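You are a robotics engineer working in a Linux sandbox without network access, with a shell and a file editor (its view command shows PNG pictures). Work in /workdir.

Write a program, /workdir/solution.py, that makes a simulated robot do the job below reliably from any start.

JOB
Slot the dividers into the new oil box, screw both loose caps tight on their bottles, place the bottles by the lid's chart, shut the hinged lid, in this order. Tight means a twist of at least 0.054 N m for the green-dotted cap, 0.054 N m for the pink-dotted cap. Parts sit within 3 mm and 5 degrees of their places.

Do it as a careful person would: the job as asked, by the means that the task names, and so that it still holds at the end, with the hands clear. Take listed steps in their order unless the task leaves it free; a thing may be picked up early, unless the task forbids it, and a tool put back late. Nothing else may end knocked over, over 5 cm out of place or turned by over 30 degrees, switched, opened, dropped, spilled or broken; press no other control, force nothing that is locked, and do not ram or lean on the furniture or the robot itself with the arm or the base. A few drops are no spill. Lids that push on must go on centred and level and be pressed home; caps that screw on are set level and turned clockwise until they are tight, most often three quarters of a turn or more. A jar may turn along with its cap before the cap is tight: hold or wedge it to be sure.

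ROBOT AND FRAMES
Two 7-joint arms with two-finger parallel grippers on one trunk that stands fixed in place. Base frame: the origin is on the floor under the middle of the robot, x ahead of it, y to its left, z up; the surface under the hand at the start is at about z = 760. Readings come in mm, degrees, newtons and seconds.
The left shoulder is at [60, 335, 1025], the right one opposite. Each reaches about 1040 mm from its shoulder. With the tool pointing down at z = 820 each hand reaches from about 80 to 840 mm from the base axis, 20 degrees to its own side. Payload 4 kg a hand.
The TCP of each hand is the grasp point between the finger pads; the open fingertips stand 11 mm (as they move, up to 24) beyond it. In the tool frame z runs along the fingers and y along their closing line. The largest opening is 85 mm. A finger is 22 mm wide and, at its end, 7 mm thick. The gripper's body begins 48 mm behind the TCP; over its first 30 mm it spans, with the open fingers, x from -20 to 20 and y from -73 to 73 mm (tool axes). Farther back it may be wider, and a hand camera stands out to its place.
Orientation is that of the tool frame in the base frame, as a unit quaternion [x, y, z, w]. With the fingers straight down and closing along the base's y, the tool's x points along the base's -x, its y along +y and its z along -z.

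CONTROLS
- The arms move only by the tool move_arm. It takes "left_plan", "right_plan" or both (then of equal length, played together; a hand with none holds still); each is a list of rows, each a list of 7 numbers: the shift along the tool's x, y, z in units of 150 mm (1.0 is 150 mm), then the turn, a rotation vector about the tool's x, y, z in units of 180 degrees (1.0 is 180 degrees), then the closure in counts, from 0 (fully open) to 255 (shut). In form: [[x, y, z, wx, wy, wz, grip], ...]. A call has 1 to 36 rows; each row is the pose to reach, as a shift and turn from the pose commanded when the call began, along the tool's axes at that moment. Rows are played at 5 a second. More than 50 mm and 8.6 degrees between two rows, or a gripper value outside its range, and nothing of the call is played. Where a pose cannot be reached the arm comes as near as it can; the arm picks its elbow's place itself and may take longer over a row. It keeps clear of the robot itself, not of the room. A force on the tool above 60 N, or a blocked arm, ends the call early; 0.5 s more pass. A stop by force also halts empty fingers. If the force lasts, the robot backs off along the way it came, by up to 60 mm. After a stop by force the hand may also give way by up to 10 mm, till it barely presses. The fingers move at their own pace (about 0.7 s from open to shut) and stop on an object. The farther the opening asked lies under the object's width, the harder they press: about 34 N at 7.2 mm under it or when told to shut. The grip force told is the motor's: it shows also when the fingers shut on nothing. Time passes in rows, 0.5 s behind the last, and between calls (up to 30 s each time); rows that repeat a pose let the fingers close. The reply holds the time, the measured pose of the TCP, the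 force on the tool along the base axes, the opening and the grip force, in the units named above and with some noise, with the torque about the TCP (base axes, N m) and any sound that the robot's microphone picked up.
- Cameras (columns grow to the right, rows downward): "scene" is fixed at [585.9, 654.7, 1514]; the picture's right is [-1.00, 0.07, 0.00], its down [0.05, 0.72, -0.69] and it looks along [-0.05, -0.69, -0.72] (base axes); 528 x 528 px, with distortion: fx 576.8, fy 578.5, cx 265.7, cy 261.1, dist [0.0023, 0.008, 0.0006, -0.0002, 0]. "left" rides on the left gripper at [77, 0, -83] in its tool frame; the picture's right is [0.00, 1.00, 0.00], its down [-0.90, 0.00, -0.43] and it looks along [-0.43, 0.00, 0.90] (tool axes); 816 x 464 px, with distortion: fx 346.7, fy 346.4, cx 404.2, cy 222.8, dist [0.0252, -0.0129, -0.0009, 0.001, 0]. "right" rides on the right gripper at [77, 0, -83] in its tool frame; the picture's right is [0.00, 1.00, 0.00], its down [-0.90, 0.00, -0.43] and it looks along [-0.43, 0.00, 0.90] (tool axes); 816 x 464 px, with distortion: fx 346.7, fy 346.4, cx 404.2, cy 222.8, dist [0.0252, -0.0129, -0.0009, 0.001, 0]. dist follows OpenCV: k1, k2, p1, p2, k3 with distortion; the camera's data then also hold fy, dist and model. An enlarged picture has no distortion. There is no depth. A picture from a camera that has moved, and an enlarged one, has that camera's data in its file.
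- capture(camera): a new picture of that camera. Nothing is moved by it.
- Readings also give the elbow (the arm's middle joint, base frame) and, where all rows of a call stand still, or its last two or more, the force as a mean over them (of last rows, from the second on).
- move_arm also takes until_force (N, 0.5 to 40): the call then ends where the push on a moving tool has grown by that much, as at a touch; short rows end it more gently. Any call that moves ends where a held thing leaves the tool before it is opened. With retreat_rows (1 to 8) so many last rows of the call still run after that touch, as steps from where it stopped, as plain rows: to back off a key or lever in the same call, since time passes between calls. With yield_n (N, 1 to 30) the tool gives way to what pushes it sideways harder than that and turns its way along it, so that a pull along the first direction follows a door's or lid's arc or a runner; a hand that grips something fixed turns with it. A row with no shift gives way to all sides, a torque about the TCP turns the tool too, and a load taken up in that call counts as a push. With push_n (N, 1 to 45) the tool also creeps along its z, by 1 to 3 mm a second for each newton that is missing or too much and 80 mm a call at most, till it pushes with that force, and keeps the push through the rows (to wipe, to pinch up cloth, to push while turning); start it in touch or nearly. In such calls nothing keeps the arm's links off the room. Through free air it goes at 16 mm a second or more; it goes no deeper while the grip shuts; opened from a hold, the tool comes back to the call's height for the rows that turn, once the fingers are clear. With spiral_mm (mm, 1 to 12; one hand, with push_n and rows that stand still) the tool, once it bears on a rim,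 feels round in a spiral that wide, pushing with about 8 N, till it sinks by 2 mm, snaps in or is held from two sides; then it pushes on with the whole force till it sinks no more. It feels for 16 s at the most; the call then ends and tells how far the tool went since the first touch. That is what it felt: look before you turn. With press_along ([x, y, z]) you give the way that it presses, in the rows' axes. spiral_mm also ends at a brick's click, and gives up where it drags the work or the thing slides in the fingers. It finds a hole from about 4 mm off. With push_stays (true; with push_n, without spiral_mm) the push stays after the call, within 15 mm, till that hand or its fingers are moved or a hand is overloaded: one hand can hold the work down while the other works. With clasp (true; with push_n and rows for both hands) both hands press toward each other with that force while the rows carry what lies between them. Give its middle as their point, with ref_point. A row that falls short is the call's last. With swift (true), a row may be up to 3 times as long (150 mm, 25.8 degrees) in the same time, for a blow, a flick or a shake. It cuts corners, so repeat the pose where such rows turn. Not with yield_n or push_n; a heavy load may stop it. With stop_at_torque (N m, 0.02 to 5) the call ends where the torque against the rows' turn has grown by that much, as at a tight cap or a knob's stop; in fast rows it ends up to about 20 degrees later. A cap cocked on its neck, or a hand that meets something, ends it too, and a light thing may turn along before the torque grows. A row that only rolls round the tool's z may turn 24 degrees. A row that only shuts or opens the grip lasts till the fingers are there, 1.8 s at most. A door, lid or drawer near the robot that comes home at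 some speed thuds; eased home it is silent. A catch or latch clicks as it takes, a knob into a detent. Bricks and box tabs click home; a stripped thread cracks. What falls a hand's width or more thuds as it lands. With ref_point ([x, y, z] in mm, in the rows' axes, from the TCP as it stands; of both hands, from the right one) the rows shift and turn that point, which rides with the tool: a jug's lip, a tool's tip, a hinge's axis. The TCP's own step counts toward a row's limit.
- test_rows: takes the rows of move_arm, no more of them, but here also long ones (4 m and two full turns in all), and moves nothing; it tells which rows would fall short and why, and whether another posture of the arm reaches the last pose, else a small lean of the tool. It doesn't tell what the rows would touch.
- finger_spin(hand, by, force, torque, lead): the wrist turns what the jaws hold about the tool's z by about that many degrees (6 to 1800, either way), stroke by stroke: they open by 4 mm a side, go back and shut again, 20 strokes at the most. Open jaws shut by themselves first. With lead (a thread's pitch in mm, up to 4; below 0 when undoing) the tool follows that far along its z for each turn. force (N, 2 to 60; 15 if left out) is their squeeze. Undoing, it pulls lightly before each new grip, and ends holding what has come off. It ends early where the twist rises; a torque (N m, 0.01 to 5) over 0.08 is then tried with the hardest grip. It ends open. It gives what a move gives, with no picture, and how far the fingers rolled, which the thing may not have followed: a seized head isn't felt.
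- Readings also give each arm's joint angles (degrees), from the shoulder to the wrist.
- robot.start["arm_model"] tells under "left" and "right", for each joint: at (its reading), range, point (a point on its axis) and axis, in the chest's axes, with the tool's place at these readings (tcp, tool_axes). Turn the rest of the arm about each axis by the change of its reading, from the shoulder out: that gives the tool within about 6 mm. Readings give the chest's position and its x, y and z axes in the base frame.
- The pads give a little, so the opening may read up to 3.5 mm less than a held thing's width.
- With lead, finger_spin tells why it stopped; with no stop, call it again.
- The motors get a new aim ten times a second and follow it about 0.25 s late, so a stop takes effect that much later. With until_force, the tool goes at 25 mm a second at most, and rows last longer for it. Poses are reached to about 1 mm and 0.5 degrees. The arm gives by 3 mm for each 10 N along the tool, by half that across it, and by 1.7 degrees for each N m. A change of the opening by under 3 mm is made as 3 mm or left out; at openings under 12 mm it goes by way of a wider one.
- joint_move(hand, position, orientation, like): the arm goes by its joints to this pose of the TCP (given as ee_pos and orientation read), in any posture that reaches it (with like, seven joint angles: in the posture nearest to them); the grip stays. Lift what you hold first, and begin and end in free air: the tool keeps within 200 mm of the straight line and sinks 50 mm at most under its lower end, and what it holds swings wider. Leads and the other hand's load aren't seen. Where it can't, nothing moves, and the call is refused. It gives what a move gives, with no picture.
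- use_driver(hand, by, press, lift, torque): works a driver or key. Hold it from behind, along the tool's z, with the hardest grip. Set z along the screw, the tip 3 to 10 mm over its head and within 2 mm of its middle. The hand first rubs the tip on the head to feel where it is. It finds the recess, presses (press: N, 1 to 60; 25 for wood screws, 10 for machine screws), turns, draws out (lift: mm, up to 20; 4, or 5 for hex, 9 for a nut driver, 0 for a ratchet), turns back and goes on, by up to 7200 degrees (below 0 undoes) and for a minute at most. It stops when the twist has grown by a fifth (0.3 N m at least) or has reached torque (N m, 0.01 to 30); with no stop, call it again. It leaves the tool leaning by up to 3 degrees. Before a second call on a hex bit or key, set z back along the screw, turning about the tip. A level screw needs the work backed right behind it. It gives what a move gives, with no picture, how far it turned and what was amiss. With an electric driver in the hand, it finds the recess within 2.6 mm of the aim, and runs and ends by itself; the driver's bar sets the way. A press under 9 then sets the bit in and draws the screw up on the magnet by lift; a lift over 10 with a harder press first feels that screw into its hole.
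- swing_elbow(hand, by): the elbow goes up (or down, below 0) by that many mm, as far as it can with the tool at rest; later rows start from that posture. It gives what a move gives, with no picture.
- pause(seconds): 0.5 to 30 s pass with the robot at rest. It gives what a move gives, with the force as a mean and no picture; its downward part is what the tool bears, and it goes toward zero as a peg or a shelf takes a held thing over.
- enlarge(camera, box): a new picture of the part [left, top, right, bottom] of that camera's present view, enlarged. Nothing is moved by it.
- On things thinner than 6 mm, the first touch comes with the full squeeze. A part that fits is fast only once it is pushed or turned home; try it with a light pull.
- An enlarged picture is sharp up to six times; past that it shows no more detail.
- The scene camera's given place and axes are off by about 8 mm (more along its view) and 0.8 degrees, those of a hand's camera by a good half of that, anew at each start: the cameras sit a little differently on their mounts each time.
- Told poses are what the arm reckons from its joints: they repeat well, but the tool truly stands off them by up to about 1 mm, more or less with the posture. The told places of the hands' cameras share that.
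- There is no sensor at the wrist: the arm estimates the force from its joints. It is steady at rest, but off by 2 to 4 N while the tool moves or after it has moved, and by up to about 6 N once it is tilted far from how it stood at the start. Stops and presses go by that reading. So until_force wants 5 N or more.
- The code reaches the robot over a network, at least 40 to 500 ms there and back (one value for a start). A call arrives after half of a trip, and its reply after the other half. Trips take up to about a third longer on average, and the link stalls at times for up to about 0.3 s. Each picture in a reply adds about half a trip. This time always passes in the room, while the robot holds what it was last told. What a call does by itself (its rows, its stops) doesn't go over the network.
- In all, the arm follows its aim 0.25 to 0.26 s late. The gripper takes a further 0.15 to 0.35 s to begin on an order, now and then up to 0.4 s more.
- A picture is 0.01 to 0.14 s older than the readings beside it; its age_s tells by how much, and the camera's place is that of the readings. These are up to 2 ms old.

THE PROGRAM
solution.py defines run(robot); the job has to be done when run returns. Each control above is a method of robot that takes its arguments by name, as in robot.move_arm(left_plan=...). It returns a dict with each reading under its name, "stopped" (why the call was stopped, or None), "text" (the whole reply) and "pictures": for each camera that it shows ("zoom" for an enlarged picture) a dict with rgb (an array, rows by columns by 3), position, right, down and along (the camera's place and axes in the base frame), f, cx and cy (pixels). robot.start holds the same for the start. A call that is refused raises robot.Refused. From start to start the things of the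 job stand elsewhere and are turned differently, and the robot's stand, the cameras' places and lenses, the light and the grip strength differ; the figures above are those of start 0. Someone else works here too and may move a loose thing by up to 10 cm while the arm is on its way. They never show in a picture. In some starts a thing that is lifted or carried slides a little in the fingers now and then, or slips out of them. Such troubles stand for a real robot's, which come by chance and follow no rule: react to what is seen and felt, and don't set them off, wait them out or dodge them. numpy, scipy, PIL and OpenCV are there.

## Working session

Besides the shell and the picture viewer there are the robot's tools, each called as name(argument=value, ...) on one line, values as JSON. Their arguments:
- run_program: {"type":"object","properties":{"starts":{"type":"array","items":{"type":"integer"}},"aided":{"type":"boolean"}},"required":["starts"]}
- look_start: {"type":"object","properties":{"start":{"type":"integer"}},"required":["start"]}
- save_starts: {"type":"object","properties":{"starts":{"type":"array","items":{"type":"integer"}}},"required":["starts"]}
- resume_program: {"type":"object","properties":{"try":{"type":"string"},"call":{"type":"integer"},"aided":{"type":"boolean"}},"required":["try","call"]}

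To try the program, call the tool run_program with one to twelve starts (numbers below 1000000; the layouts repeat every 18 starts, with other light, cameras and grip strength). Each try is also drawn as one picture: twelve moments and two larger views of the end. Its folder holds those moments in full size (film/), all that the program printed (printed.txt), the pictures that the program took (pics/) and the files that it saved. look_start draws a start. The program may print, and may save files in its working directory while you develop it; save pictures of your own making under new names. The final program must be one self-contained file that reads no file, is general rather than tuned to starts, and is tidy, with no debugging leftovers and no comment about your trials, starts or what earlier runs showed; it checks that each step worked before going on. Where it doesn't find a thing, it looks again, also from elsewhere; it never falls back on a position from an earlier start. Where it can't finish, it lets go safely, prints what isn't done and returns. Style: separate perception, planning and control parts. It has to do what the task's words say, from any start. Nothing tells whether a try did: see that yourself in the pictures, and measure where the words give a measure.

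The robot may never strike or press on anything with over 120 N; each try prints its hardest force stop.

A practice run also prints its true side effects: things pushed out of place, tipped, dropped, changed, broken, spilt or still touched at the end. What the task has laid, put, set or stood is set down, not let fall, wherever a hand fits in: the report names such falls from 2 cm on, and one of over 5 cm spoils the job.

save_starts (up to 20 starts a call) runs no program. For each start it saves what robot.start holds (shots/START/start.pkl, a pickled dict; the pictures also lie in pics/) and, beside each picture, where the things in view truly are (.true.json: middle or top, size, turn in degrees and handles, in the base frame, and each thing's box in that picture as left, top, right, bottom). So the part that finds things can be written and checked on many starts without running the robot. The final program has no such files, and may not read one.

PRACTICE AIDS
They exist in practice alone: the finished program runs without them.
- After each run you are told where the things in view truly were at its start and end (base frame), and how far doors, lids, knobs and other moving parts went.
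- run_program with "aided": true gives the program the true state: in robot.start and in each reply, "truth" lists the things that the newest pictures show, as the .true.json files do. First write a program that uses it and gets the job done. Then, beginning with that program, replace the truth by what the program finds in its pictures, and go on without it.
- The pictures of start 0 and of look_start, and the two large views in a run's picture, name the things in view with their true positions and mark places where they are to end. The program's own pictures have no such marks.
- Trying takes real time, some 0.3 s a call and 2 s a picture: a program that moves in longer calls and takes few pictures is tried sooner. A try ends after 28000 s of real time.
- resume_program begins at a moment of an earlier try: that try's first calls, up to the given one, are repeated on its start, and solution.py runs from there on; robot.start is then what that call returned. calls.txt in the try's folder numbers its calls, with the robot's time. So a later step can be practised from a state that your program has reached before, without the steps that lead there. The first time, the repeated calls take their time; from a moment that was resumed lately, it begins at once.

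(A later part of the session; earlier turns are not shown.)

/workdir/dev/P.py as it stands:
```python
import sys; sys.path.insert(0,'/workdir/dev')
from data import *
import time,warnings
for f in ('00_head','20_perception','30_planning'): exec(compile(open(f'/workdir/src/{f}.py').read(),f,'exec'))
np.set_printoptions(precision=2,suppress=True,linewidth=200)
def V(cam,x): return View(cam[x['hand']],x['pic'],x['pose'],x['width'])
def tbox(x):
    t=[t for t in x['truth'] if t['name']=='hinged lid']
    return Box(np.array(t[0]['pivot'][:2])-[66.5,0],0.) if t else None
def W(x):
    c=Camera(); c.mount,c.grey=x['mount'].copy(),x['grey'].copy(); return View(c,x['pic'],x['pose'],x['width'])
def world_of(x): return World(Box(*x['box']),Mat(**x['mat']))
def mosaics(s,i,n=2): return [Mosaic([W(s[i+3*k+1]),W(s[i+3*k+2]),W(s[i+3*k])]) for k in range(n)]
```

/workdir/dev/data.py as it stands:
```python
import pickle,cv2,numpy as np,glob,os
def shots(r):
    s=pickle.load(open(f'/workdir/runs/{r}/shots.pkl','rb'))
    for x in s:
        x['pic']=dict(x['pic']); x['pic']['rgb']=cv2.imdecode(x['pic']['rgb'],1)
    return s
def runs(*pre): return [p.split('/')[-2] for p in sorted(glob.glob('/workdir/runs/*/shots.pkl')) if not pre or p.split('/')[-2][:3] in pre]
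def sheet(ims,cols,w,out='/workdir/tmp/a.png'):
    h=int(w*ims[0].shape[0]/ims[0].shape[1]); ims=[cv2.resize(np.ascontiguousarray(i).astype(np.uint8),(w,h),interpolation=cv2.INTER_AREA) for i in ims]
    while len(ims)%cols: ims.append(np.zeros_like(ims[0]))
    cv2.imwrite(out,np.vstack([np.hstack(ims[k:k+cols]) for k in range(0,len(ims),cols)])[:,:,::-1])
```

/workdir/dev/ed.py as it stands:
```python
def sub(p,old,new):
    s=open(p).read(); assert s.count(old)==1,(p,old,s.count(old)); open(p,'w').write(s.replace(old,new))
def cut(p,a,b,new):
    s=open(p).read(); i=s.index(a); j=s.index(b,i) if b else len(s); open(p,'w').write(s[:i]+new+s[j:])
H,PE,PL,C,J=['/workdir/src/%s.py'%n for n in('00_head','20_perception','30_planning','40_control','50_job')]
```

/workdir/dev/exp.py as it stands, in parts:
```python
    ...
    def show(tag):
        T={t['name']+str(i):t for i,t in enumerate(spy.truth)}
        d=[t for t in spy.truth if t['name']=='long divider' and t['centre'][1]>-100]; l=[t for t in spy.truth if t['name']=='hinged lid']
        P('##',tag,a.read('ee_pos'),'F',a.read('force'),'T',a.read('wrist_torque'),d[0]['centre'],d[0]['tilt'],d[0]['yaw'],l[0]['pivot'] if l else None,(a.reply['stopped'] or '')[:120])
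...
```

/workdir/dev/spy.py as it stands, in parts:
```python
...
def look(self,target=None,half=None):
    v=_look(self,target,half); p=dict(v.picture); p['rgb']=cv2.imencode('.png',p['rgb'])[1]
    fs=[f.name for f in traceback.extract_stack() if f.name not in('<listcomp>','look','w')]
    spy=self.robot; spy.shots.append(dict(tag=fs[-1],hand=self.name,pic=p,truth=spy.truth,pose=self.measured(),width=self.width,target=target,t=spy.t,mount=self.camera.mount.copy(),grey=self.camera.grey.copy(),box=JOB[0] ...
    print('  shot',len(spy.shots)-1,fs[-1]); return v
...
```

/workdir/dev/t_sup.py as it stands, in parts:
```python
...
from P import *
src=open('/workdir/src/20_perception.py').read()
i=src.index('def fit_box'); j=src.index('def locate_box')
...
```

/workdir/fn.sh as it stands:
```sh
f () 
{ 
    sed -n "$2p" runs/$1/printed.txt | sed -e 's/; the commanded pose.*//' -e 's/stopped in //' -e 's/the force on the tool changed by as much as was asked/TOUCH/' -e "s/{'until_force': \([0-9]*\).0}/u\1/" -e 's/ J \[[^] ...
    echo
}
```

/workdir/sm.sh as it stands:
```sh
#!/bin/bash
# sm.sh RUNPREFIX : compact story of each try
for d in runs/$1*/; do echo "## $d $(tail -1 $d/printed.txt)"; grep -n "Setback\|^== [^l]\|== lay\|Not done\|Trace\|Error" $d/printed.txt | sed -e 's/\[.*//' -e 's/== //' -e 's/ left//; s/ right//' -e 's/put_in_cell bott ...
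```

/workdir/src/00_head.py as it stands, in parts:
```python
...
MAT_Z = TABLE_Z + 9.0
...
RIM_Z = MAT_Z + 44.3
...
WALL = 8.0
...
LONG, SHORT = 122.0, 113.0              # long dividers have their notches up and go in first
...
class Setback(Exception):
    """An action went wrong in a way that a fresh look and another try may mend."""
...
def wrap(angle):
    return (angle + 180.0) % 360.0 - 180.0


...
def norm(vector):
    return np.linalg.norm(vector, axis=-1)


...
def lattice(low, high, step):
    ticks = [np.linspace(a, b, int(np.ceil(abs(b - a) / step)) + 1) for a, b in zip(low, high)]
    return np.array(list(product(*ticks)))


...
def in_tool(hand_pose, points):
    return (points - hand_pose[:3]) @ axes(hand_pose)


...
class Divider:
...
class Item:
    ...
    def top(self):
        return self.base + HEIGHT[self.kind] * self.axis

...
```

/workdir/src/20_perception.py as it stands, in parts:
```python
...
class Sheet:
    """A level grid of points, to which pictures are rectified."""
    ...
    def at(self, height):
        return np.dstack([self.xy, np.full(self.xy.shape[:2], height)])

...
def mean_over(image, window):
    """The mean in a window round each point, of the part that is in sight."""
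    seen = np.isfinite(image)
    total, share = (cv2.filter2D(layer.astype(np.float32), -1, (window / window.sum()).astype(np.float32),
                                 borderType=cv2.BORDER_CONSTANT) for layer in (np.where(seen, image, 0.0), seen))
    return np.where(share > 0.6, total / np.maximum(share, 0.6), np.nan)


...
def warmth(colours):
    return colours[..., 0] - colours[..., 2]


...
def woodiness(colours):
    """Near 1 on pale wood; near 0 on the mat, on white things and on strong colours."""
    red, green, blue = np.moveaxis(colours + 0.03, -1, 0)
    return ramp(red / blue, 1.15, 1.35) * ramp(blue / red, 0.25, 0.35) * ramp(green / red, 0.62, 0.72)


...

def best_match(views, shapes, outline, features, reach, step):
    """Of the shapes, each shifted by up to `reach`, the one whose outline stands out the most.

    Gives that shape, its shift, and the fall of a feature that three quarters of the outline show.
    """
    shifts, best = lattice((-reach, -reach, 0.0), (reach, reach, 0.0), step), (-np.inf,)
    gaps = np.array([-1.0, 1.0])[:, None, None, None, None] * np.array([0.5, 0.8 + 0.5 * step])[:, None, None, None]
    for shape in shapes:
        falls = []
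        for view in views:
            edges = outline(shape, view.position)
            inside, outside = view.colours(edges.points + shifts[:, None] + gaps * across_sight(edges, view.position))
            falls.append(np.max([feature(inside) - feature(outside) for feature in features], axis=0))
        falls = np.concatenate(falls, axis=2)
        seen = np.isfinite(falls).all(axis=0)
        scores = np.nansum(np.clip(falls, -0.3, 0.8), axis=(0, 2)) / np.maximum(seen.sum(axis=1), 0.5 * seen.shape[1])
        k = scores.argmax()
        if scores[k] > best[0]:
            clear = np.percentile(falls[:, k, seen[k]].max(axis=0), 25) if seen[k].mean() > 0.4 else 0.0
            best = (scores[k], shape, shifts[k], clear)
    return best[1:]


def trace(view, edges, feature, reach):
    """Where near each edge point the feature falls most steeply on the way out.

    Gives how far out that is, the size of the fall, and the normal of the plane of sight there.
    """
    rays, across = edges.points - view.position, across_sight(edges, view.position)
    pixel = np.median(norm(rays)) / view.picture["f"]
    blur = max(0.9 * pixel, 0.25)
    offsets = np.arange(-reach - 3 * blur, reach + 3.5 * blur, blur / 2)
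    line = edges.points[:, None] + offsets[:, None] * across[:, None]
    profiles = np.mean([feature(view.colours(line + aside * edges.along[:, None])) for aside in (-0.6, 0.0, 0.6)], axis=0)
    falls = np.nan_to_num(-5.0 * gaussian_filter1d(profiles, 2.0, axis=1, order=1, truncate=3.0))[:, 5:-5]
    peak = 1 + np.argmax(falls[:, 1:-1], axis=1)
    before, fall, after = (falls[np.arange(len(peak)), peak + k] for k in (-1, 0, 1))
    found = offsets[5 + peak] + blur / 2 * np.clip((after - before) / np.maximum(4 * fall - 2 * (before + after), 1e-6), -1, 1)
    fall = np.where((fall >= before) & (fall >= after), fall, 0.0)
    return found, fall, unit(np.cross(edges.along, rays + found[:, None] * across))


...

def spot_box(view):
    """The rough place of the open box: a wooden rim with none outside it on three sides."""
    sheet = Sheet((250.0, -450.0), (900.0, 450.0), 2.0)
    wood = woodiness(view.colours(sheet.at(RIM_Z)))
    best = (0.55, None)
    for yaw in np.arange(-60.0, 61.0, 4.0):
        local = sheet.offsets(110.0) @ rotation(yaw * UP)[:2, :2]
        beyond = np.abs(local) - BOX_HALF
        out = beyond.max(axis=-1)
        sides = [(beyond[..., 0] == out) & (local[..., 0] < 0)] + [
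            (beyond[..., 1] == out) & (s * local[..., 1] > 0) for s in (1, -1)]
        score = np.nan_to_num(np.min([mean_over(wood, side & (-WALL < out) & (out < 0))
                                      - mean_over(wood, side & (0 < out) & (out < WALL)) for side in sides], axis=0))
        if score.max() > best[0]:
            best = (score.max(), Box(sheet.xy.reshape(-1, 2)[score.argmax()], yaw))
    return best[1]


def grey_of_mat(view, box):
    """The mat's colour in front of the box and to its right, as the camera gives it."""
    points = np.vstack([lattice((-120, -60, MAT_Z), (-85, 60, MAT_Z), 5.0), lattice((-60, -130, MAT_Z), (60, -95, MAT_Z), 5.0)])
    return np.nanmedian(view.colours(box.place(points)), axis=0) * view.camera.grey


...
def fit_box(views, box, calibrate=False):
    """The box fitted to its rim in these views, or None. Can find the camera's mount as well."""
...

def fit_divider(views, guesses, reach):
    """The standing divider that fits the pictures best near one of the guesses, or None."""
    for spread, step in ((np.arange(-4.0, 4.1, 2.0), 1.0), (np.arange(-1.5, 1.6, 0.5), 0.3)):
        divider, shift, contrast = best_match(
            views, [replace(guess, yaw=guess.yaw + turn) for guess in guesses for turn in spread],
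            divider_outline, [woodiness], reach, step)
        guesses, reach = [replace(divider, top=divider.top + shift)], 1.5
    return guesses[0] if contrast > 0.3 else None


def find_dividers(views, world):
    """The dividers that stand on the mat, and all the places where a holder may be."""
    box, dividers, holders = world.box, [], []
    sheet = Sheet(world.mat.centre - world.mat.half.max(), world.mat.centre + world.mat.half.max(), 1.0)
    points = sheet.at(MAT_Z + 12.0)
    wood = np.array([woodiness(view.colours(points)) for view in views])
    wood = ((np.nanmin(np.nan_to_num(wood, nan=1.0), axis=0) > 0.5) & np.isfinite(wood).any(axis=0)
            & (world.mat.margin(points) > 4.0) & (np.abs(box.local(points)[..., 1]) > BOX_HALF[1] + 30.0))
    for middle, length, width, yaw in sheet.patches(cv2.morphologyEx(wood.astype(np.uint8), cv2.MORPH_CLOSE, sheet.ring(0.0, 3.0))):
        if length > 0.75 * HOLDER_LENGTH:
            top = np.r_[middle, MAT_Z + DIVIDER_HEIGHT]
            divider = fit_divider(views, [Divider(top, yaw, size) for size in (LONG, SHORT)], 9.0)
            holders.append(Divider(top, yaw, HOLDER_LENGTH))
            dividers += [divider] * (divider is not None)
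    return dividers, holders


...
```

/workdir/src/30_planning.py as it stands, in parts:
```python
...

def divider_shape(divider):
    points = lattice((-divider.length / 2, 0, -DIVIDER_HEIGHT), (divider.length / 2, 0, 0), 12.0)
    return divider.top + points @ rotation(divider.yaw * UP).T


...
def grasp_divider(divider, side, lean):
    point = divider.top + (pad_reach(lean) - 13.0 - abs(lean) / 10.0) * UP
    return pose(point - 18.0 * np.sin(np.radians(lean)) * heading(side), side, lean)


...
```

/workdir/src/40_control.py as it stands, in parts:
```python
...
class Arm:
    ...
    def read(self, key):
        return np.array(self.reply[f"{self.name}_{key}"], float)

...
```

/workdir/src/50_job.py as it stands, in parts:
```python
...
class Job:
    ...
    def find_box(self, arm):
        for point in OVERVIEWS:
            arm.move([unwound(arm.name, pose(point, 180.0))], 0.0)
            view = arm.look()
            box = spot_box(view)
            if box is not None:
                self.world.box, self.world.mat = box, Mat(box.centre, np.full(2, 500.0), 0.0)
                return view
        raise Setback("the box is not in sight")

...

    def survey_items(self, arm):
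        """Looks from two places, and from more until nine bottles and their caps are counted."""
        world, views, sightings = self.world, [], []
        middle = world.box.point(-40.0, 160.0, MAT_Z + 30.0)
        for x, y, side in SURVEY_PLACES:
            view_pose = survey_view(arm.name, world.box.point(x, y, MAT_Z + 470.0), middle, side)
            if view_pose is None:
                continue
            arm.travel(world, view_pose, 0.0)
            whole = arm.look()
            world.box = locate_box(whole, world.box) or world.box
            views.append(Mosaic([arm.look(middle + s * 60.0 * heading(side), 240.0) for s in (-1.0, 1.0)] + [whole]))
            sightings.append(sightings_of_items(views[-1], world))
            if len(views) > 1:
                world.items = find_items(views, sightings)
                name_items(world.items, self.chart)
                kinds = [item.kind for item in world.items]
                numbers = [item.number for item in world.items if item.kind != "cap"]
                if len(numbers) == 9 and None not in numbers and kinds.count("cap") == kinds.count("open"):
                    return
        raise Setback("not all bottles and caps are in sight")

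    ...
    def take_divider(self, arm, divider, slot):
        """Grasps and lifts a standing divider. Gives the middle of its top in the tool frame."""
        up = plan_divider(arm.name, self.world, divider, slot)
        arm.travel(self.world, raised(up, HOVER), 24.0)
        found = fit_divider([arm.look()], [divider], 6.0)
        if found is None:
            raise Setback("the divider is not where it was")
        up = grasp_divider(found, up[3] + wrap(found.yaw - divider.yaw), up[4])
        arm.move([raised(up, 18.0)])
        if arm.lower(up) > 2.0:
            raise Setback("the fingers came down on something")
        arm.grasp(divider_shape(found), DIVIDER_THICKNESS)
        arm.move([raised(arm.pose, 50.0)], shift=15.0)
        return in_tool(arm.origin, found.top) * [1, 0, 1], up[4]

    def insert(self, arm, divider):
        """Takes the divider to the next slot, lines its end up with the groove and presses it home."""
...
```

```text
                                                                                                                                                                                                                                                                                                                                                                                                                                                                                                                                                                                                                                                                                                                                                                                                                                                                                                                                                                                                                                                                                                                                                                                                                                                                                                                                                                                                                                                                                        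                                                                                                                                                                                                                                                                                                                                                                                                                                                                                                                                                                                                                                                                                                                                                                                                                                                                                                                                                                                                                                                                                        
END t 260.6 cpu 61

start 310: the program ran to its end; ended at 1168 s after 663 calls; force stops 0; side effects: none; picture: runs/021_start310/film.png
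truly, at the start (base frame, mm): long divider middle [610.0, -115.0, 785.0], turned -90.0 degrees; short divider middle [510.0, -115.0, 785.0], turned -90.0 degrees; long divider middle [560.0, -115.0, 785.0], turned -90.0 degrees; short divider middle [460.0, -115.0, 785.0], turned -90.0 degrees; patchouli oil bottle middle [550.0, 263.0, 799.0], turned -115.0 degrees; lime oil bottle middle [497.0, 190.0, 797.0], turned 24.0 degrees; clove oil bottle middle [610.0, 205.0, 799.0], turned -91.0 degrees; jasmine oil bottle middle [654.0, 397.0, 773.0], turned -168.0 degrees; chamomile oil bottle middle [550.0, 317.0, 799.0], turned -67.0 degrees; rose oil bottle middle [490.0, 259.0, 797.0], turned -80.0 degrees; pepper oil bottle middle [550.0, 201.0, 799.0], turned -93.0 degrees; mandarin oil bottle middle [402.0, 337.0, 799.0], turned -60.0 degrees; juniper oil bottle middle [610.0, 259.0, 799.0], turned -69.0 degrees; green-dotted cap middle [379.0, 178.0, 769.0], turned -62.0 degrees; pink-dotted cap middle [381.0, 279.0, 769.0], turned 157.0 degrees; hinged lid middle [653.0, 80.0, 868.0], turned to 108.0 degrees (shut 0.0, open 108.0)
truly, at the end (base frame, mm): long divider middle [541.0, 98.0, 790.0], turned 0.0 degrees; short divider middle [561.0, 79.0, 790.0], turned -90.0 degrees; long divider middle [541.0, 61.0, 790.0], turned 0.0 degrees; short divider middle [521.0, 80.0, 790.0], turned -90.0 degrees; patchouli oil bottle middle [580.0, 117.0, 804.0], turned -55.0 degrees; lime oil bottle middle [581.0, 81.0, 802.0], turned -54.0 degrees; clove oil bottle middle [581.0, 43.0, 804.0], turned -136.0 degrees; jasmine oil bottle middle [542.0, 117.0, 804.0], turned 108.0 degrees; chamomile oil bottle middle [541.0, 80.0, 804.0], turned -112.0 degrees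; rose oil bottle middle [541.0, 44.0, 802.0], turned 171.0 degrees; pepper oil bottle middle [502.0, 117.0, 804.0], turned -123.0 degrees; mandarin oil bottle middle [501.0, 80.0, 804.0], turned -105.0 degrees; juniper oil bottle middle [501.0, 43.0, 804.0], turned -84.0 degrees; green-dotted cap middle [581.0, 81.0, 825.0], turned 177.0 degrees; pink-dotted cap middle [541.0, 44.0, 825.0], turned -15.0 degrees; hinged lid middle [541.0, 80.0, 840.0], turned to -0.0 degrees (shut 0.0, open 108.0)
truly, parts that move: hinged lid turns from 0 (shut) to 108 (open) degrees: 108 at the start, -0 to 108 on the way, -0 at the end
                                                                                                                                                                                                                                                                                                                                                                                                                                                                                                                                                                                                                                                                                                                                                                                                                                                                                                                                                                                                                                                                                                                                                                                                                                                                                                                                                                                                                                                                                                                                                                                                                                                                                                                                                                                                                                     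                                                                                                                                                                                                                                                                                                                                                                                                                                                                                                                                                                                                                                                                                                                                          
END t 1167.7 cpu 40
```

```bash
cd /workdir; ./sm.sh 021
```

```text
## runs/021_start300/ END t 915.0 cpu 33
 D122 D122 D113 D113 screw_on cap#3 tighten bottle#3 screw_on cap#7 tighten bottle#7 P#7 P#6 P#2 P#0 P#3 P#8 P#4 P#5 P#1 swing_lid
## runs/021_start301/ END t 975.7 cpu 42
 D122 D122 D113 D113 screw_on cap#3 tighten bottle#3 screw_on cap#7 tighten bottle#7 P#7 P#2 P#6 P#3 P#8 P#0 P#4 P#1 P#5 swing_lid
## runs/021_start302/ END t 278.8 cpu 10
 D122
   !58 Setback  the divider is not where it was
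 D122
   !81 Setback  the divider is not where it was
 D122
   !104 Setback  the divider is not where it was
 D122
   !127 Setback  the divider is not where it was
 D122
   !150 Setback  the divider is not where it was
 D122
   !173 Setback  the divider is not where it was
 D122
   !196 Setback  the divider is not where it was
 D122
   !219 Setback  the divider is not where it was

   !226 Not done  slotting the dividers

   !227 Not done  screwing the caps tight

   !228 Not done  placing the bottles

   !229 Not done  shutting the lid

## runs/021_start303/ END t 1141.3 cpu 42
 D122 D122
   !95 Setback  the divider is not where it was
 D122 D113 D113 screw_on cap#3
   !241 Setback  the thing is not where it was
 screw_on cap#3 tighten bottle#3 up cap#None lay_elsewhere cap#None up cap#None screw_on cap#7 tighten bottle#7 P#6 P#2 P#7 P#3 P#8 P#0 P#1 P#5 P#4 swing_lid
## runs/021_start304/ END t 970.9 cpu 43
 D122 D122
   !95 Setback  the divider is not where it was
 D122 D113 D113 screw_on cap#3 tighten bottle#3 screw_on cap#7 tighten bottle#7 P#7 P#2 P#6 P#8 P#3 P#0 P#1 P#4 P#5 P#1 swing_lid
## runs/021_start305/ END t 979.3 cpu 47
 D122 D122 D113 D113 screw_on cap#3 tighten bottle#3 up cap#None screw_on cap#7 tighten bottle#7 P#7 P#2 P#6 P#8 P#0 P#3 P#4 P#5 up bottle#1 P#1 swing_lid
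## runs/021_start307/ END t 1139.2 cpu 56
 D122 D122 D113 D113 screw_on cap#3 tighten bottle#3 screw_on cap#7 tighten bottle#7 P#2 P#7 P#6 P#3 P#0 P#8 P#5 P#1 up bottle#4 P#4 swing_lid
## runs/021_start308/ END t 985.7 cpu 38
 D122 D122 D113 D113 screw_on cap#3 tighten bottle#3 screw_on cap#7 tighten bottle#7 P#6 P#2 P#7 P#8 P#3 P#0 P#1 P#4 P#5 swing_lid
## runs/021_start309/ END t 260.6 cpu 61

   !10 Setback  the box is not in sight

   !25 Setback  the box is not in sight

   !40 Setback  the box is not in sight

   !55 Setback  the box is not in sight

   !70 Setback  the box is not in sight

   !85 Setback  the box is not in sight

   !100 Setback  the box is not in sight

   !115 Setback  the box is not in sight

   !124 Not done  finding the box and reading its chart

   !125 Not done  slotting the dividers

   !126 Not done  screwing the caps tight

   !127 Not done  placing the bottles

   !128 Not done  shutting the lid

## runs/021_start310/ END t 1167.7 cpu 40
 D122
   !58 Setback  the divider is not where it was
 D122 D122 D113 D113 screw_on cap#3 tighten bottle#3 screw_on cap#7 tighten bottle#7 P#7 P#2 P#6 P#3 P#0 P#8 P#4 P#1 up bottle#5 P#5 swing_lid
```

```bash
cd /workdir; . fn.sh; f 021_start302 38,60 200; f 021_start303 88,96; f 021_start310 52,59;  cd dev; python - <<'E'
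from P import *
ims=[]
s=shots('021_start309'); ims+=[s[0]['pic']['rgb'],s[1]['pic']['rgb']]
for r,k in(('021_start302',0),('021_start303',1),('021_start304',1),('021_start310',0)):
    s=shots(r); ims.append([x for x in s if x['tag']=='take_divider'][k]['pic']['rgb'])
sheet(ims,2,640)
E
```

```text
  l 48 move 3  [500.0, 459.8, 1050.2] 0 -0 0 F [-0.8, 0.3, 0.8] w 85.1 0 t 86.3 
Done: finding the box and reading its chart
  r 49 move 14  [613.5, -1.8, 992.3] 90 6 -3 F [-0.3, -0.6, 0.2] w 84.7 0 t 89.7 
  shot 14 look_at_box
=> locate_box box[640.0, 29.6]@0.04 0.0s
  r 52 move 7  [523.4, -214.4, 1031.2] 90 14 -10 F [0.9, 0.6, 0.9] w 0.0 29 t 93.0 
  shot 15 survey_dividers
  shot 16 survey_dividers
  r 57 move 6  [681.7, -222.9, 1032.5] 70 11 7 F [0.2, 0.1, 1.6] w 0.0 29 t 97.5 
  shot 17 survey_dividers
  shot 18 survey_dividers
=> fit_divider div122[711.0, -165.7, 801.0]@90.0 0.1s
=> fit_divider div122[660.5, -165.7, 801.0]@90.0 0.1s
=> fit_divider div113[611.0, -165.7, 801.0]@90.0 0.1s
=> fit_divider div113[561.1, -165.8, 801.0]@90.0 0.1s
=> find_dividers [[div122[711.0, -165.7, 801.0]@90.0 div122[660.5, -165.7, 801.0]@90.0 div113[611.0, -165.7, 801.0]@90.0 div113[561.1, -165.8, 801.0]@90.0] [div80[711.3, -166.0, 801.0]@90.0 div80[662.
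== insert right div122[711.0, -165.7, 801.0]@90.0
  r 62 move 11  [711.7, -163.4, 858.3] 90 -10 -0 F [0.2, 0.7, -0.2] w 23.9 0 t 103.3 
  shot 19 take_divider
=> fit_divider None 0.0s
Setback: the divider is not where it was
== let_go left
== let_go right

  r 82 move 8 u10 [539.3, -1.1, 829.5] -180 -0 0 F [-1.6, 0.8, 1.4] w 0.0 22 t 138.7 ["row 8 (right hand): TOUCH
  r 83 move 1  [540.0, -2.0, 859.5] -180 -0 0 F [-2.0, 1.8, 0.2] w 0.0 25 t 139.7 
=> feel_height -0.52
== insert right div122[559.7, -214.8, 801.0]@90.0
  r 84 move 13  [559.3, -215.2, 855.8] 90 0 -0 F [-0.2, 2.2, -1.8] w 24.0 0 t 143.3 
  shot 22 take_divider
=> fit_divider None 0.0s
Setback: the divider is not where it was
== let_go left

=> fit_divider div113[460.1, -115.0, 801.0]@90.0 0.1s
=> find_dividers [[div122[609.8, -115.0, 801.0]@90.0 div122[559.8, -115.0, 801.0]@90.0 div113[510.1, -115.2, 801.0]@90.0 div113[460.1, -115.0, 801.0]@90.0] [div80[610.8, 
== insert right div122[609.8, -115.0, 801.0]@90.0
  r 62 move 7  [609.9, -115.8, 856.9] 90 0 0 F [-2.0, 0.8, -1.4] w 24.0 0 t 123.2 
  shot 19 take_divider
=> fit_divider None 0.0s
Setback: the divider is not where it was
== let_go left
```

View /workdir/tmp/a.png

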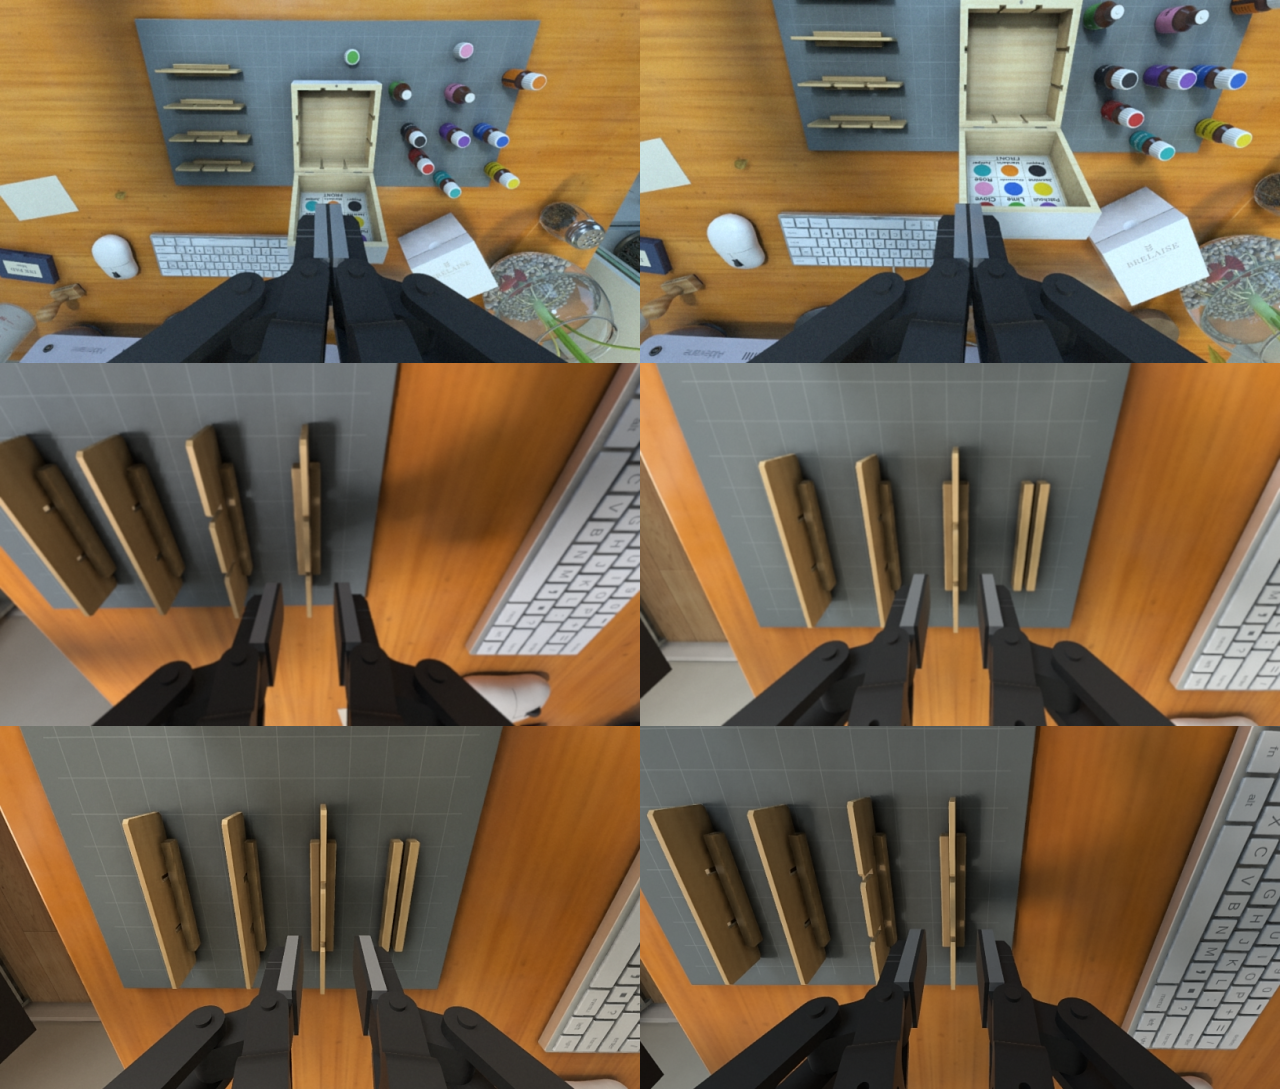

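```bash
cd /workdir; for d in runs/01[2-9]* runs/02*; do n=$(grep -c "left the tool" $d/printed.txt); g=$(grep -c "HELD" $d/printed.txt); echo -n "${d#runs/}:$n/$(wc -l < $d/calls.txt) "; done; echo; cd dev; cat > t_d.py <<'E'
import sys
from P import *
src=open('/workdir/src/20_perception.py').read()
i=src.index('def best_match'); j=src.index('def trace')
exec(src[i:j].replace("    return best[1:]","    DBG.append(best[3]); return best[1:]").replace("axis=0), 25)","axis=0), [25,50,65])").replace("else 0.0","else np.zeros(3)"))
DBG=[]
i=src.index('def fit_divider'); j=src.index('def find_dividers')
exec(src[i:j].replace("contrast > 0.3","True"))
out=[];neg=[]
for r in runs(*sys.argv[1:]):
    for x in shots(r):
        if x['tag']=='take_divider':
            t=min([t for t in x['truth'] if 'divider' in t['name']],key=lambda t:norm(np.array(t['centre'][:2])-x['pose'][:2]))
            d=Divider(np.r_[t['centre'][:2],801.],90.,LONG if 'long' in t['name'] else SHORT)
            f=fit_divider([W(x)],[d],6.); out.append((*DBG[-1],*(f.top-d.top)[:2],f.yaw-90))
            if len([t for t in x['truth'] if 'divider' in t['name'] and abs(t['centre'][0]-d.top[0]-50)<5 and abs(t['centre'][1]-d.top[1])<5])==0:
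                fit_divider([W(x)],[replace(d,top=d.top+[50,0,0])],6.); neg.append(DBG[-1])
out=np.array(out); print(len(out)); print(out[np.argsort(out[:,0])][:14]); print(np.abs(out[:,3:]).max(0)); print(np.max(neg,0))
E
python t_d.py 020 021
```

```text
012_start0:1/118 012_start5:0/90 012_start9:1/69 013_start0:0/96 014_start0:0/153 014_start22:0/148 014_start39:0/132 014_start53:0/167 014_start68:0/142 014_start9:1/148 015_start0:1/382 015_start100:1/361 015_start113:0/370 015_start9:0/444 016_start198:0/33 016_start199:0/49 016_start203:0/32 017_start198:0/33 017_start199:0/81 017_start203:0/32 017_start206:0/69 017_start207:0/20 017_start213:0/89 018_start0:1/606 018_start206:0/476 019_start0:0/694 019_start206:0/653 020_start0:3/914 020_start206:0/783 021_start300:0/629 021_start301:0/622 021_start302:0/192 021_start303:0/715 021_start304:0/679 021_start305:0/682 021_start307:0/672 021_start308:0/620 021_start309:0/129 021_start310:0/663 
51
[[ 0.    0.74  0.96  3.2  -0.4   3.  ]
 [ 0.    1.    1.   -0.3  -1.3   0.5 ]
 [ 0.    1.    1.    0.   -1.6   0.5 ]
 [ 0.    1.    1.    0.   -1.6   0.5 ]
 [ 0.    1.    1.    0.3  -1.6   0.5 ]
 [ 0.    1.    1.   -0.3  -1.6   0.5 ]
 [ 0.05  1.    1.    0.   -1.6   0.5 ]
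 [ 0.1   1.    1.    0.   -1.3   0.5 ]
 [ 0.1   1.    1.    0.7  -1.7   0.  ]
 [ 0.17  1.    1.    0.   -0.6   0.5 ]
 [ 0.19  1.    1.    0.   -1.9   0.5 ]
 [ 0.2   1.    1.   -0.3  -0.6   0.5 ]
 [ 0.28  1.    1.    0.6  -0.9  -1.  ]
 [ 0.37  1.    1.   -0.4  -1.    0.5 ]]
[3.2 1.9 3. ]
[0.   0.   0.04]
```

```bash
cd /workdir/dev; cat > /tmp/e1.py <<'E'
import sys; sys.path.insert(0,'/workdir/dev')
from ed import *
sub(PE,"def best_match(views, shapes, outline, features, reach, step):","def best_match(views, shapes, outline, features, reach, step, share=75):")
sub(PE,"that three quarters of the outline show.","that `share` percent of the outline show.")
sub(PE,".max(axis=0), 25)",".max(axis=0), 100 - share)")
sub(PE,"divider_outline, [woodiness], reach, step)","divider_outline, [woodiness], reach, step, 55)")
sub(PE,"def grey_of_mat(view, box):",'''def commonest_grey(view):
    """The usual colour of what is dull on the table; that is roughly the mat's."""
    colours = view.colours(lattice((350, -400, MAT_Z), (750, 400, MAT_Z), 8.0)) * view.camera.grey
    dull = colours[(colours[:, 2] > 0.75 * colours[:, 0]) & (colours[:, 1] > 40.0)]
    return np.median(dull, axis=0) if len(dull) else view.camera.grey


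def grey_of_mat(view, box):''')
sub(J,"""            view = arm.look()
            box = spot_box(view)""","""            view = arm.look()
            arm.camera.grey = commonest_grey(view)
            box = spot_box(view)""")
sub(J,"""        found = fit_divider([arm.look()], [divider], 6.0)
        if found is None:
            raise Setback("the divider is not where it was")
        up = grasp_divider(found, up[3] + wrap(found.yaw - divider.yaw), up[4])
""","""        if fit_divider([arm.look()], [divider], 4.0) is None:
            raise Setback("the divider is not where it was")
""")
sub(J,"divider_shape(found)","divider_shape(divider)")
sub(J,"in_tool(arm.origin, found.top)","in_tool(arm.origin, divider.top)")
E
python /tmp/e1.py; cat > t_fb.py <<'E'
import sys
from P import *
src=open('/workdir/src/20_perception.py').read()
i=src.index('def spot_box'); j=src.index('def commonest_grey')
exec(src[i:j].replace("    return best[1]","    DBG.append(best[0]); return best[1]"))
DBG=[]
for r in runs(*sys.argv[1:]):
    s=shots(r); x=s[0]; x['grey']=np.full(3,110.); v=W(x); v.camera.grey=commonest_grey(v); b=spot_box(v)
    g=[y['grey'] for y in s if y['hand']=='right'][-1]
    print(r,v.camera.grey.round(),g.round(),round(DBG[-1],2),b and (b.centre-tbox(x).centre if x['truth'] else b.centre).round(),b and b.yaw)
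E
python t_fb.py 017 021
```

```text
017_start198 [151. 155. 152.] [110. 110. 110.] 0.55 None None
017_start199 [102. 112. 117.] [ 97. 109. 117.] 0.72 [-4.  6.] 0.0
017_start203 [122. 123. 116.] [110. 110. 110.] 0.69 [-2. -2.] 4.0
017_start206 [80. 86. 85.] [74. 84. 80.] 0.63 [-0.  2.] 4.0
017_start207 [143. 147. 148.] [110. 110. 110.] 0.6 [2. 0.] 0.0
017_start213 [ 99. 105. 107.] [ 92.  98. 101.] 0.84 [ 2. -8.] 0.0
021_start300 [83. 87. 86.] [80. 87. 86.] 0.63 [2. 0.] 4.0
021_start301 [81. 83. 81.] [74. 77. 74.] 0.58 [2. 0.] 4.0
021_start302 [104. 107. 109.] [ 99. 104. 107.] 0.61 [ 2. -4.] 4.0
021_start303 [131. 136. 134.] [107. 115. 115.] 0.82 [6. 0.] 0.0
021_start304 [ 99. 100.  93.] [ 99. 101.  96.] 0.77 [0. 8.] 0.0
021_start305 [ 98. 105. 110.] [ 90.  98. 105.] 0.66 [-2. -6.] 0.0
021_start307 [139. 149. 154.] [103. 107. 102.] 0.69 [12.  6.] 0.0
021_start308 [ 99. 109. 109.] [ 97. 108. 109.] 0.55 None None
021_start309 [102. 121. 129.] [110. 110. 110.] 0.77 [-0.  6.] 0.0
021_start310 [ 99. 103. 101.] [81. 86. 86.] 0.73 [-4. -4.] 0.0
```

```bash
cd /workdir/dev; python - <<'E'
from P import *
ims=[]
for r in('021_start308','017_start198','021_start301','017_start207'):
    x=shots(r)[0]; x['grey']=np.full(3,110.); v=W(x); v.camera.grey=commonest_grey(v)
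    c=tbox(x).centre if x['truth'] else np.array([590,-20]); col=v.colours(Sheet(c-130,c+130,1.).at(RIM_Z))
    ims+=[np.clip(np.nan_to_num(col)*110,0,255),np.dstack([np.nan_to_num(woodiness(col))*255]*3)]
sheet(ims,4,260)
E
```

```text
(no output)
```

View /workdir/tmp/a.png

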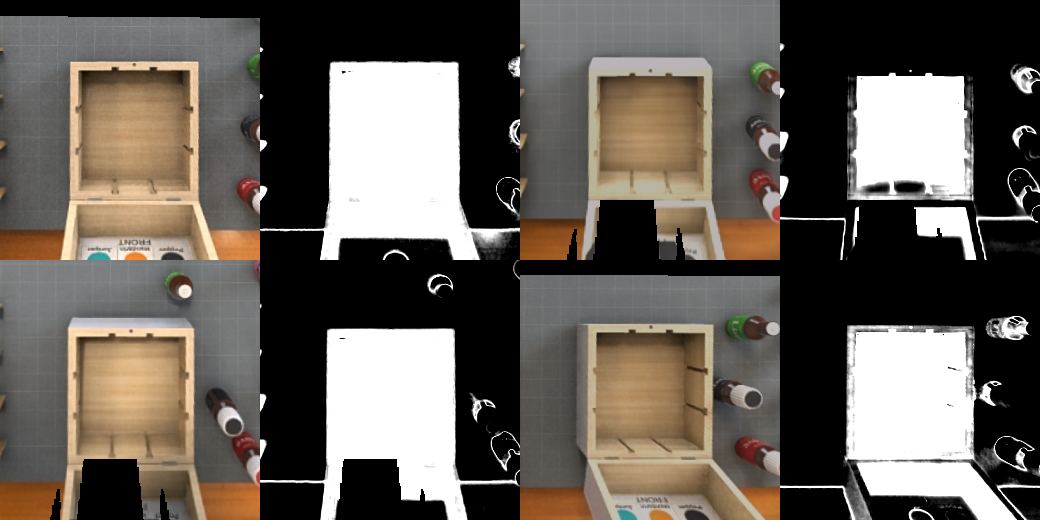

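```bash
cd /workdir/dev; cat > /tmp/e1.py <<'E'
import sys; sys.path.insert(0,'/workdir/dev')
from ed import *
sub(PE,"""mean_over(wood, side & (-WALL < out) & (out < 0))
                                      - mean_over(wood, side & (0 < out) & (out < WALL)) for""","""mean_over(wood, side & (np.abs(out + 8.0) < 7.0))
                                      - mean_over(wood, side & (np.abs(out - 8.0) < 7.0)) for""")
sub(PE,"best = (0.55, None)","best = (0.45, None)")
E
python /tmp/e1.py; python t_fb.py 017 021; cat > t_fb2.py <<'E'
import sys
from P import *
src=open('/workdir/src/20_perception.py').read()
i=src.index('def spot_box'); j=src.index('def commonest_grey')
exec(src[i:j].replace("    return best[1]","    DBG.append(best[0]); return best[1]"))
DBG=[]
for r in runs(*sys.argv[1:])[::2]:
    s=[x for x in shots(r) if x['tag']=='survey_items' and x['target'] is None]
    for x in s[-2:]:
        v=W(x); b=spot_box(v); f=b and fit_box([v],b)
        print(r,round(DBG[-1],2),b and (b.centre-x['box'][0]).round(),b and b.yaw,f and (f.centre-x['box'][0]).round())
E
python t_fb2.py 021
```

```text
017_start198 [151. 155. 152.] [110. 110. 110.] 0.66 [14.  2.] 4.0
017_start199 [102. 112. 117.] [ 97. 109. 117.] 0.97 [-2.  6.] 0.0
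017_start203 [122. 123. 116.] [110. 110. 110.] 0.92 [-2. -2.] 0.0
017_start206 [80. 86. 85.] [74. 84. 80.] 0.92 [-2.  2.] 0.0
017_start207 [143. 147. 148.] [110. 110. 110.] 0.8 [2. 0.] 0.0
017_start213 [ 99. 105. 107.] [ 92.  98. 101.] 0.96 [ 4. -8.] 0.0
021_start300 [83. 87. 86.] [80. 87. 86.] 0.89 [-2.  0.] 0.0
021_start301 [81. 83. 81.] [74. 77. 74.] 0.89 [2. 0.] 0.0
021_start302 [104. 107. 109.] [ 99. 104. 107.] 0.91 [ 4. -4.] 0.0
021_start303 [131. 136. 134.] [107. 115. 115.] 0.93 [6. 0.] 0.0
021_start304 [ 99. 100.  93.] [ 99. 101.  96.] 0.95 [2. 8.] 0.0
021_start305 [ 98. 105. 110.] [ 90.  98. 105.] 0.75 [-4. -6.] 0.0
021_start307 [139. 149. 154.] [103. 107. 102.] 0.86 [12.  4.] 0.0
021_start308 [ 99. 109. 109.] [ 97. 108. 109.] 0.88 [-4.  4.] 0.0
021_start309 [102. 121. 129.] [110. 110. 110.] 0.89 [-0.  6.] 0.0
021_start310 [ 99. 103. 101.] [81. 86. 86.] 0.97 [-2. -4.] 0.0
021_start300 0.85 [-1.  1.] 0.0 [0. 1.]
021_start300 0.54 [-7. -2.] 0.0 [0. 0.]
021_start304 0.56 [ 5. -5.] 0.0 None
021_start304 0.54 [34. -2.] -4.0 None
021_start307 0.82 [1. 1.] 0.0 [0. 1.]
021_start307 0.63 [-1. -2.] 0.0 [-0.  1.]
```

```bash
cd /workdir; for d in runs/021*; do echo "$d $(grep -c 'locate_box None' $d/printed.txt)/$(grep -c 'locate_box' $d/printed.txt) $(grep '=> off_centre' $d/printed.txt | cut -c14-)"; done; cd dev; python - <<'E'
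from P import *
s=[x for x in shots('021_start304') if x['tag']=='survey_items' and x['target'] is None]
ims=[]
for x in s[-2:]:
    v=W(x); c=x['box'][0]; col=v.colours(Sheet(c-100,c+100,.5).at(RIM_Z))
    ims+=[np.clip(np.nan_to_num(col)*x['grey'],0,255),np.dstack([np.clip(np.nan_to_num(warmth(col))*255,0,255)]*3)]
    print(x['pose'].round(),x['grey'],np.nanmedian(col[70:80,120:280],axis=(0,1))*x['grey'])
sheet(ims,4,300)
E
```

```text
runs/021_start300 0/47  [[1.0, -1.3] [0.7, -0.7] [1.1, 0.1] [0.9, -0.3] [-1.0, 0.1] [-0.4, -1.2] [0.3, -0.5] [0.2, -0.4] [-0.2, -0.4]]
runs/021_start301 0/46  [[1.3, 0.5] [0.7, 0.4] [0.0, 0.7] [-0.0, -0.0] [0.5, 0.1] [1.3, -0.6] [1.3, -0.2] [-0.6, 0.8] [-1.1, 0.2]]
runs/021_start302 0/8 
runs/021_start303 0/53  [[0.6, 1.4] [1.7, -0.0] [1.1, 0.5] [1.0, 0.2] [0.3, -0.4] [0.7, 0.1] [-0.3, -0.2] [1.2, 0.4] [0.1, -0.1]]
runs/021_start304 1/53  [[0.6, -0.3] [1.8, -1.9] [-0.3, -0.5] [1.6, 0.5] [1.2, 0.9] [-0.3, 0.9] [0.9, -0.4] [0.2, 1.0] [0.3, -0.3]]
 [[0.7, -0.0] [1.2, 0.7] [-0.4, -0.7] [1.6, 0.5] [1.2, 0.9] [-0.5, 0.7] [1.0, -0.4] [0.2, 1.0] [0.4, -0.3]]
runs/021_start305 0/50  [[0.8, -0.2] [1.6, 0.5] [1.3, 0.4] [1.2, -0.0] [0.1, 0.7] [1.1, 0.7] [0.4, 0.4] [0.4, 0.4] [0.3, 0.1]]
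runs/021_start307 0/50  [[0.0, 0.3] [-0.1, 0.7] [0.7, 0.3] [1.6, 1.0] [0.7, 0.0] [0.6, -0.1] [0.9, -0.5] [0.7, -0.1] [0.9, 0.2]]
runs/021_start308 0/46  [[-0.3, 1.0] [1.2, 0.2] [0.6, 0.5] [0.5, 0.1] [-0.0, 1.3] [1.5, 0.3] [-0.6, 0.9] [-1.0, 0.1] [0.1, -0.7]]
runs/021_start309 0/0 
runs/021_start310 0/49  [[0.4, 0.6] [0.1, 0.9] [1.1, 0.6] [0.5, 1.1] [0.5, 0.7] [1.5, 0.2] [-0.1, 0.3] [0.2, 0.7] [-0.5, 0.3]]
[ 455.   22. 1142.    0.   13.    8.] [113.33 113.43 106.32] [254.96 253.39 202.76]
[ 518.  246. 1154.   -0.    3.   -7.] [113.33 113.43 106.32] [253.56 235.16 186.41]
```

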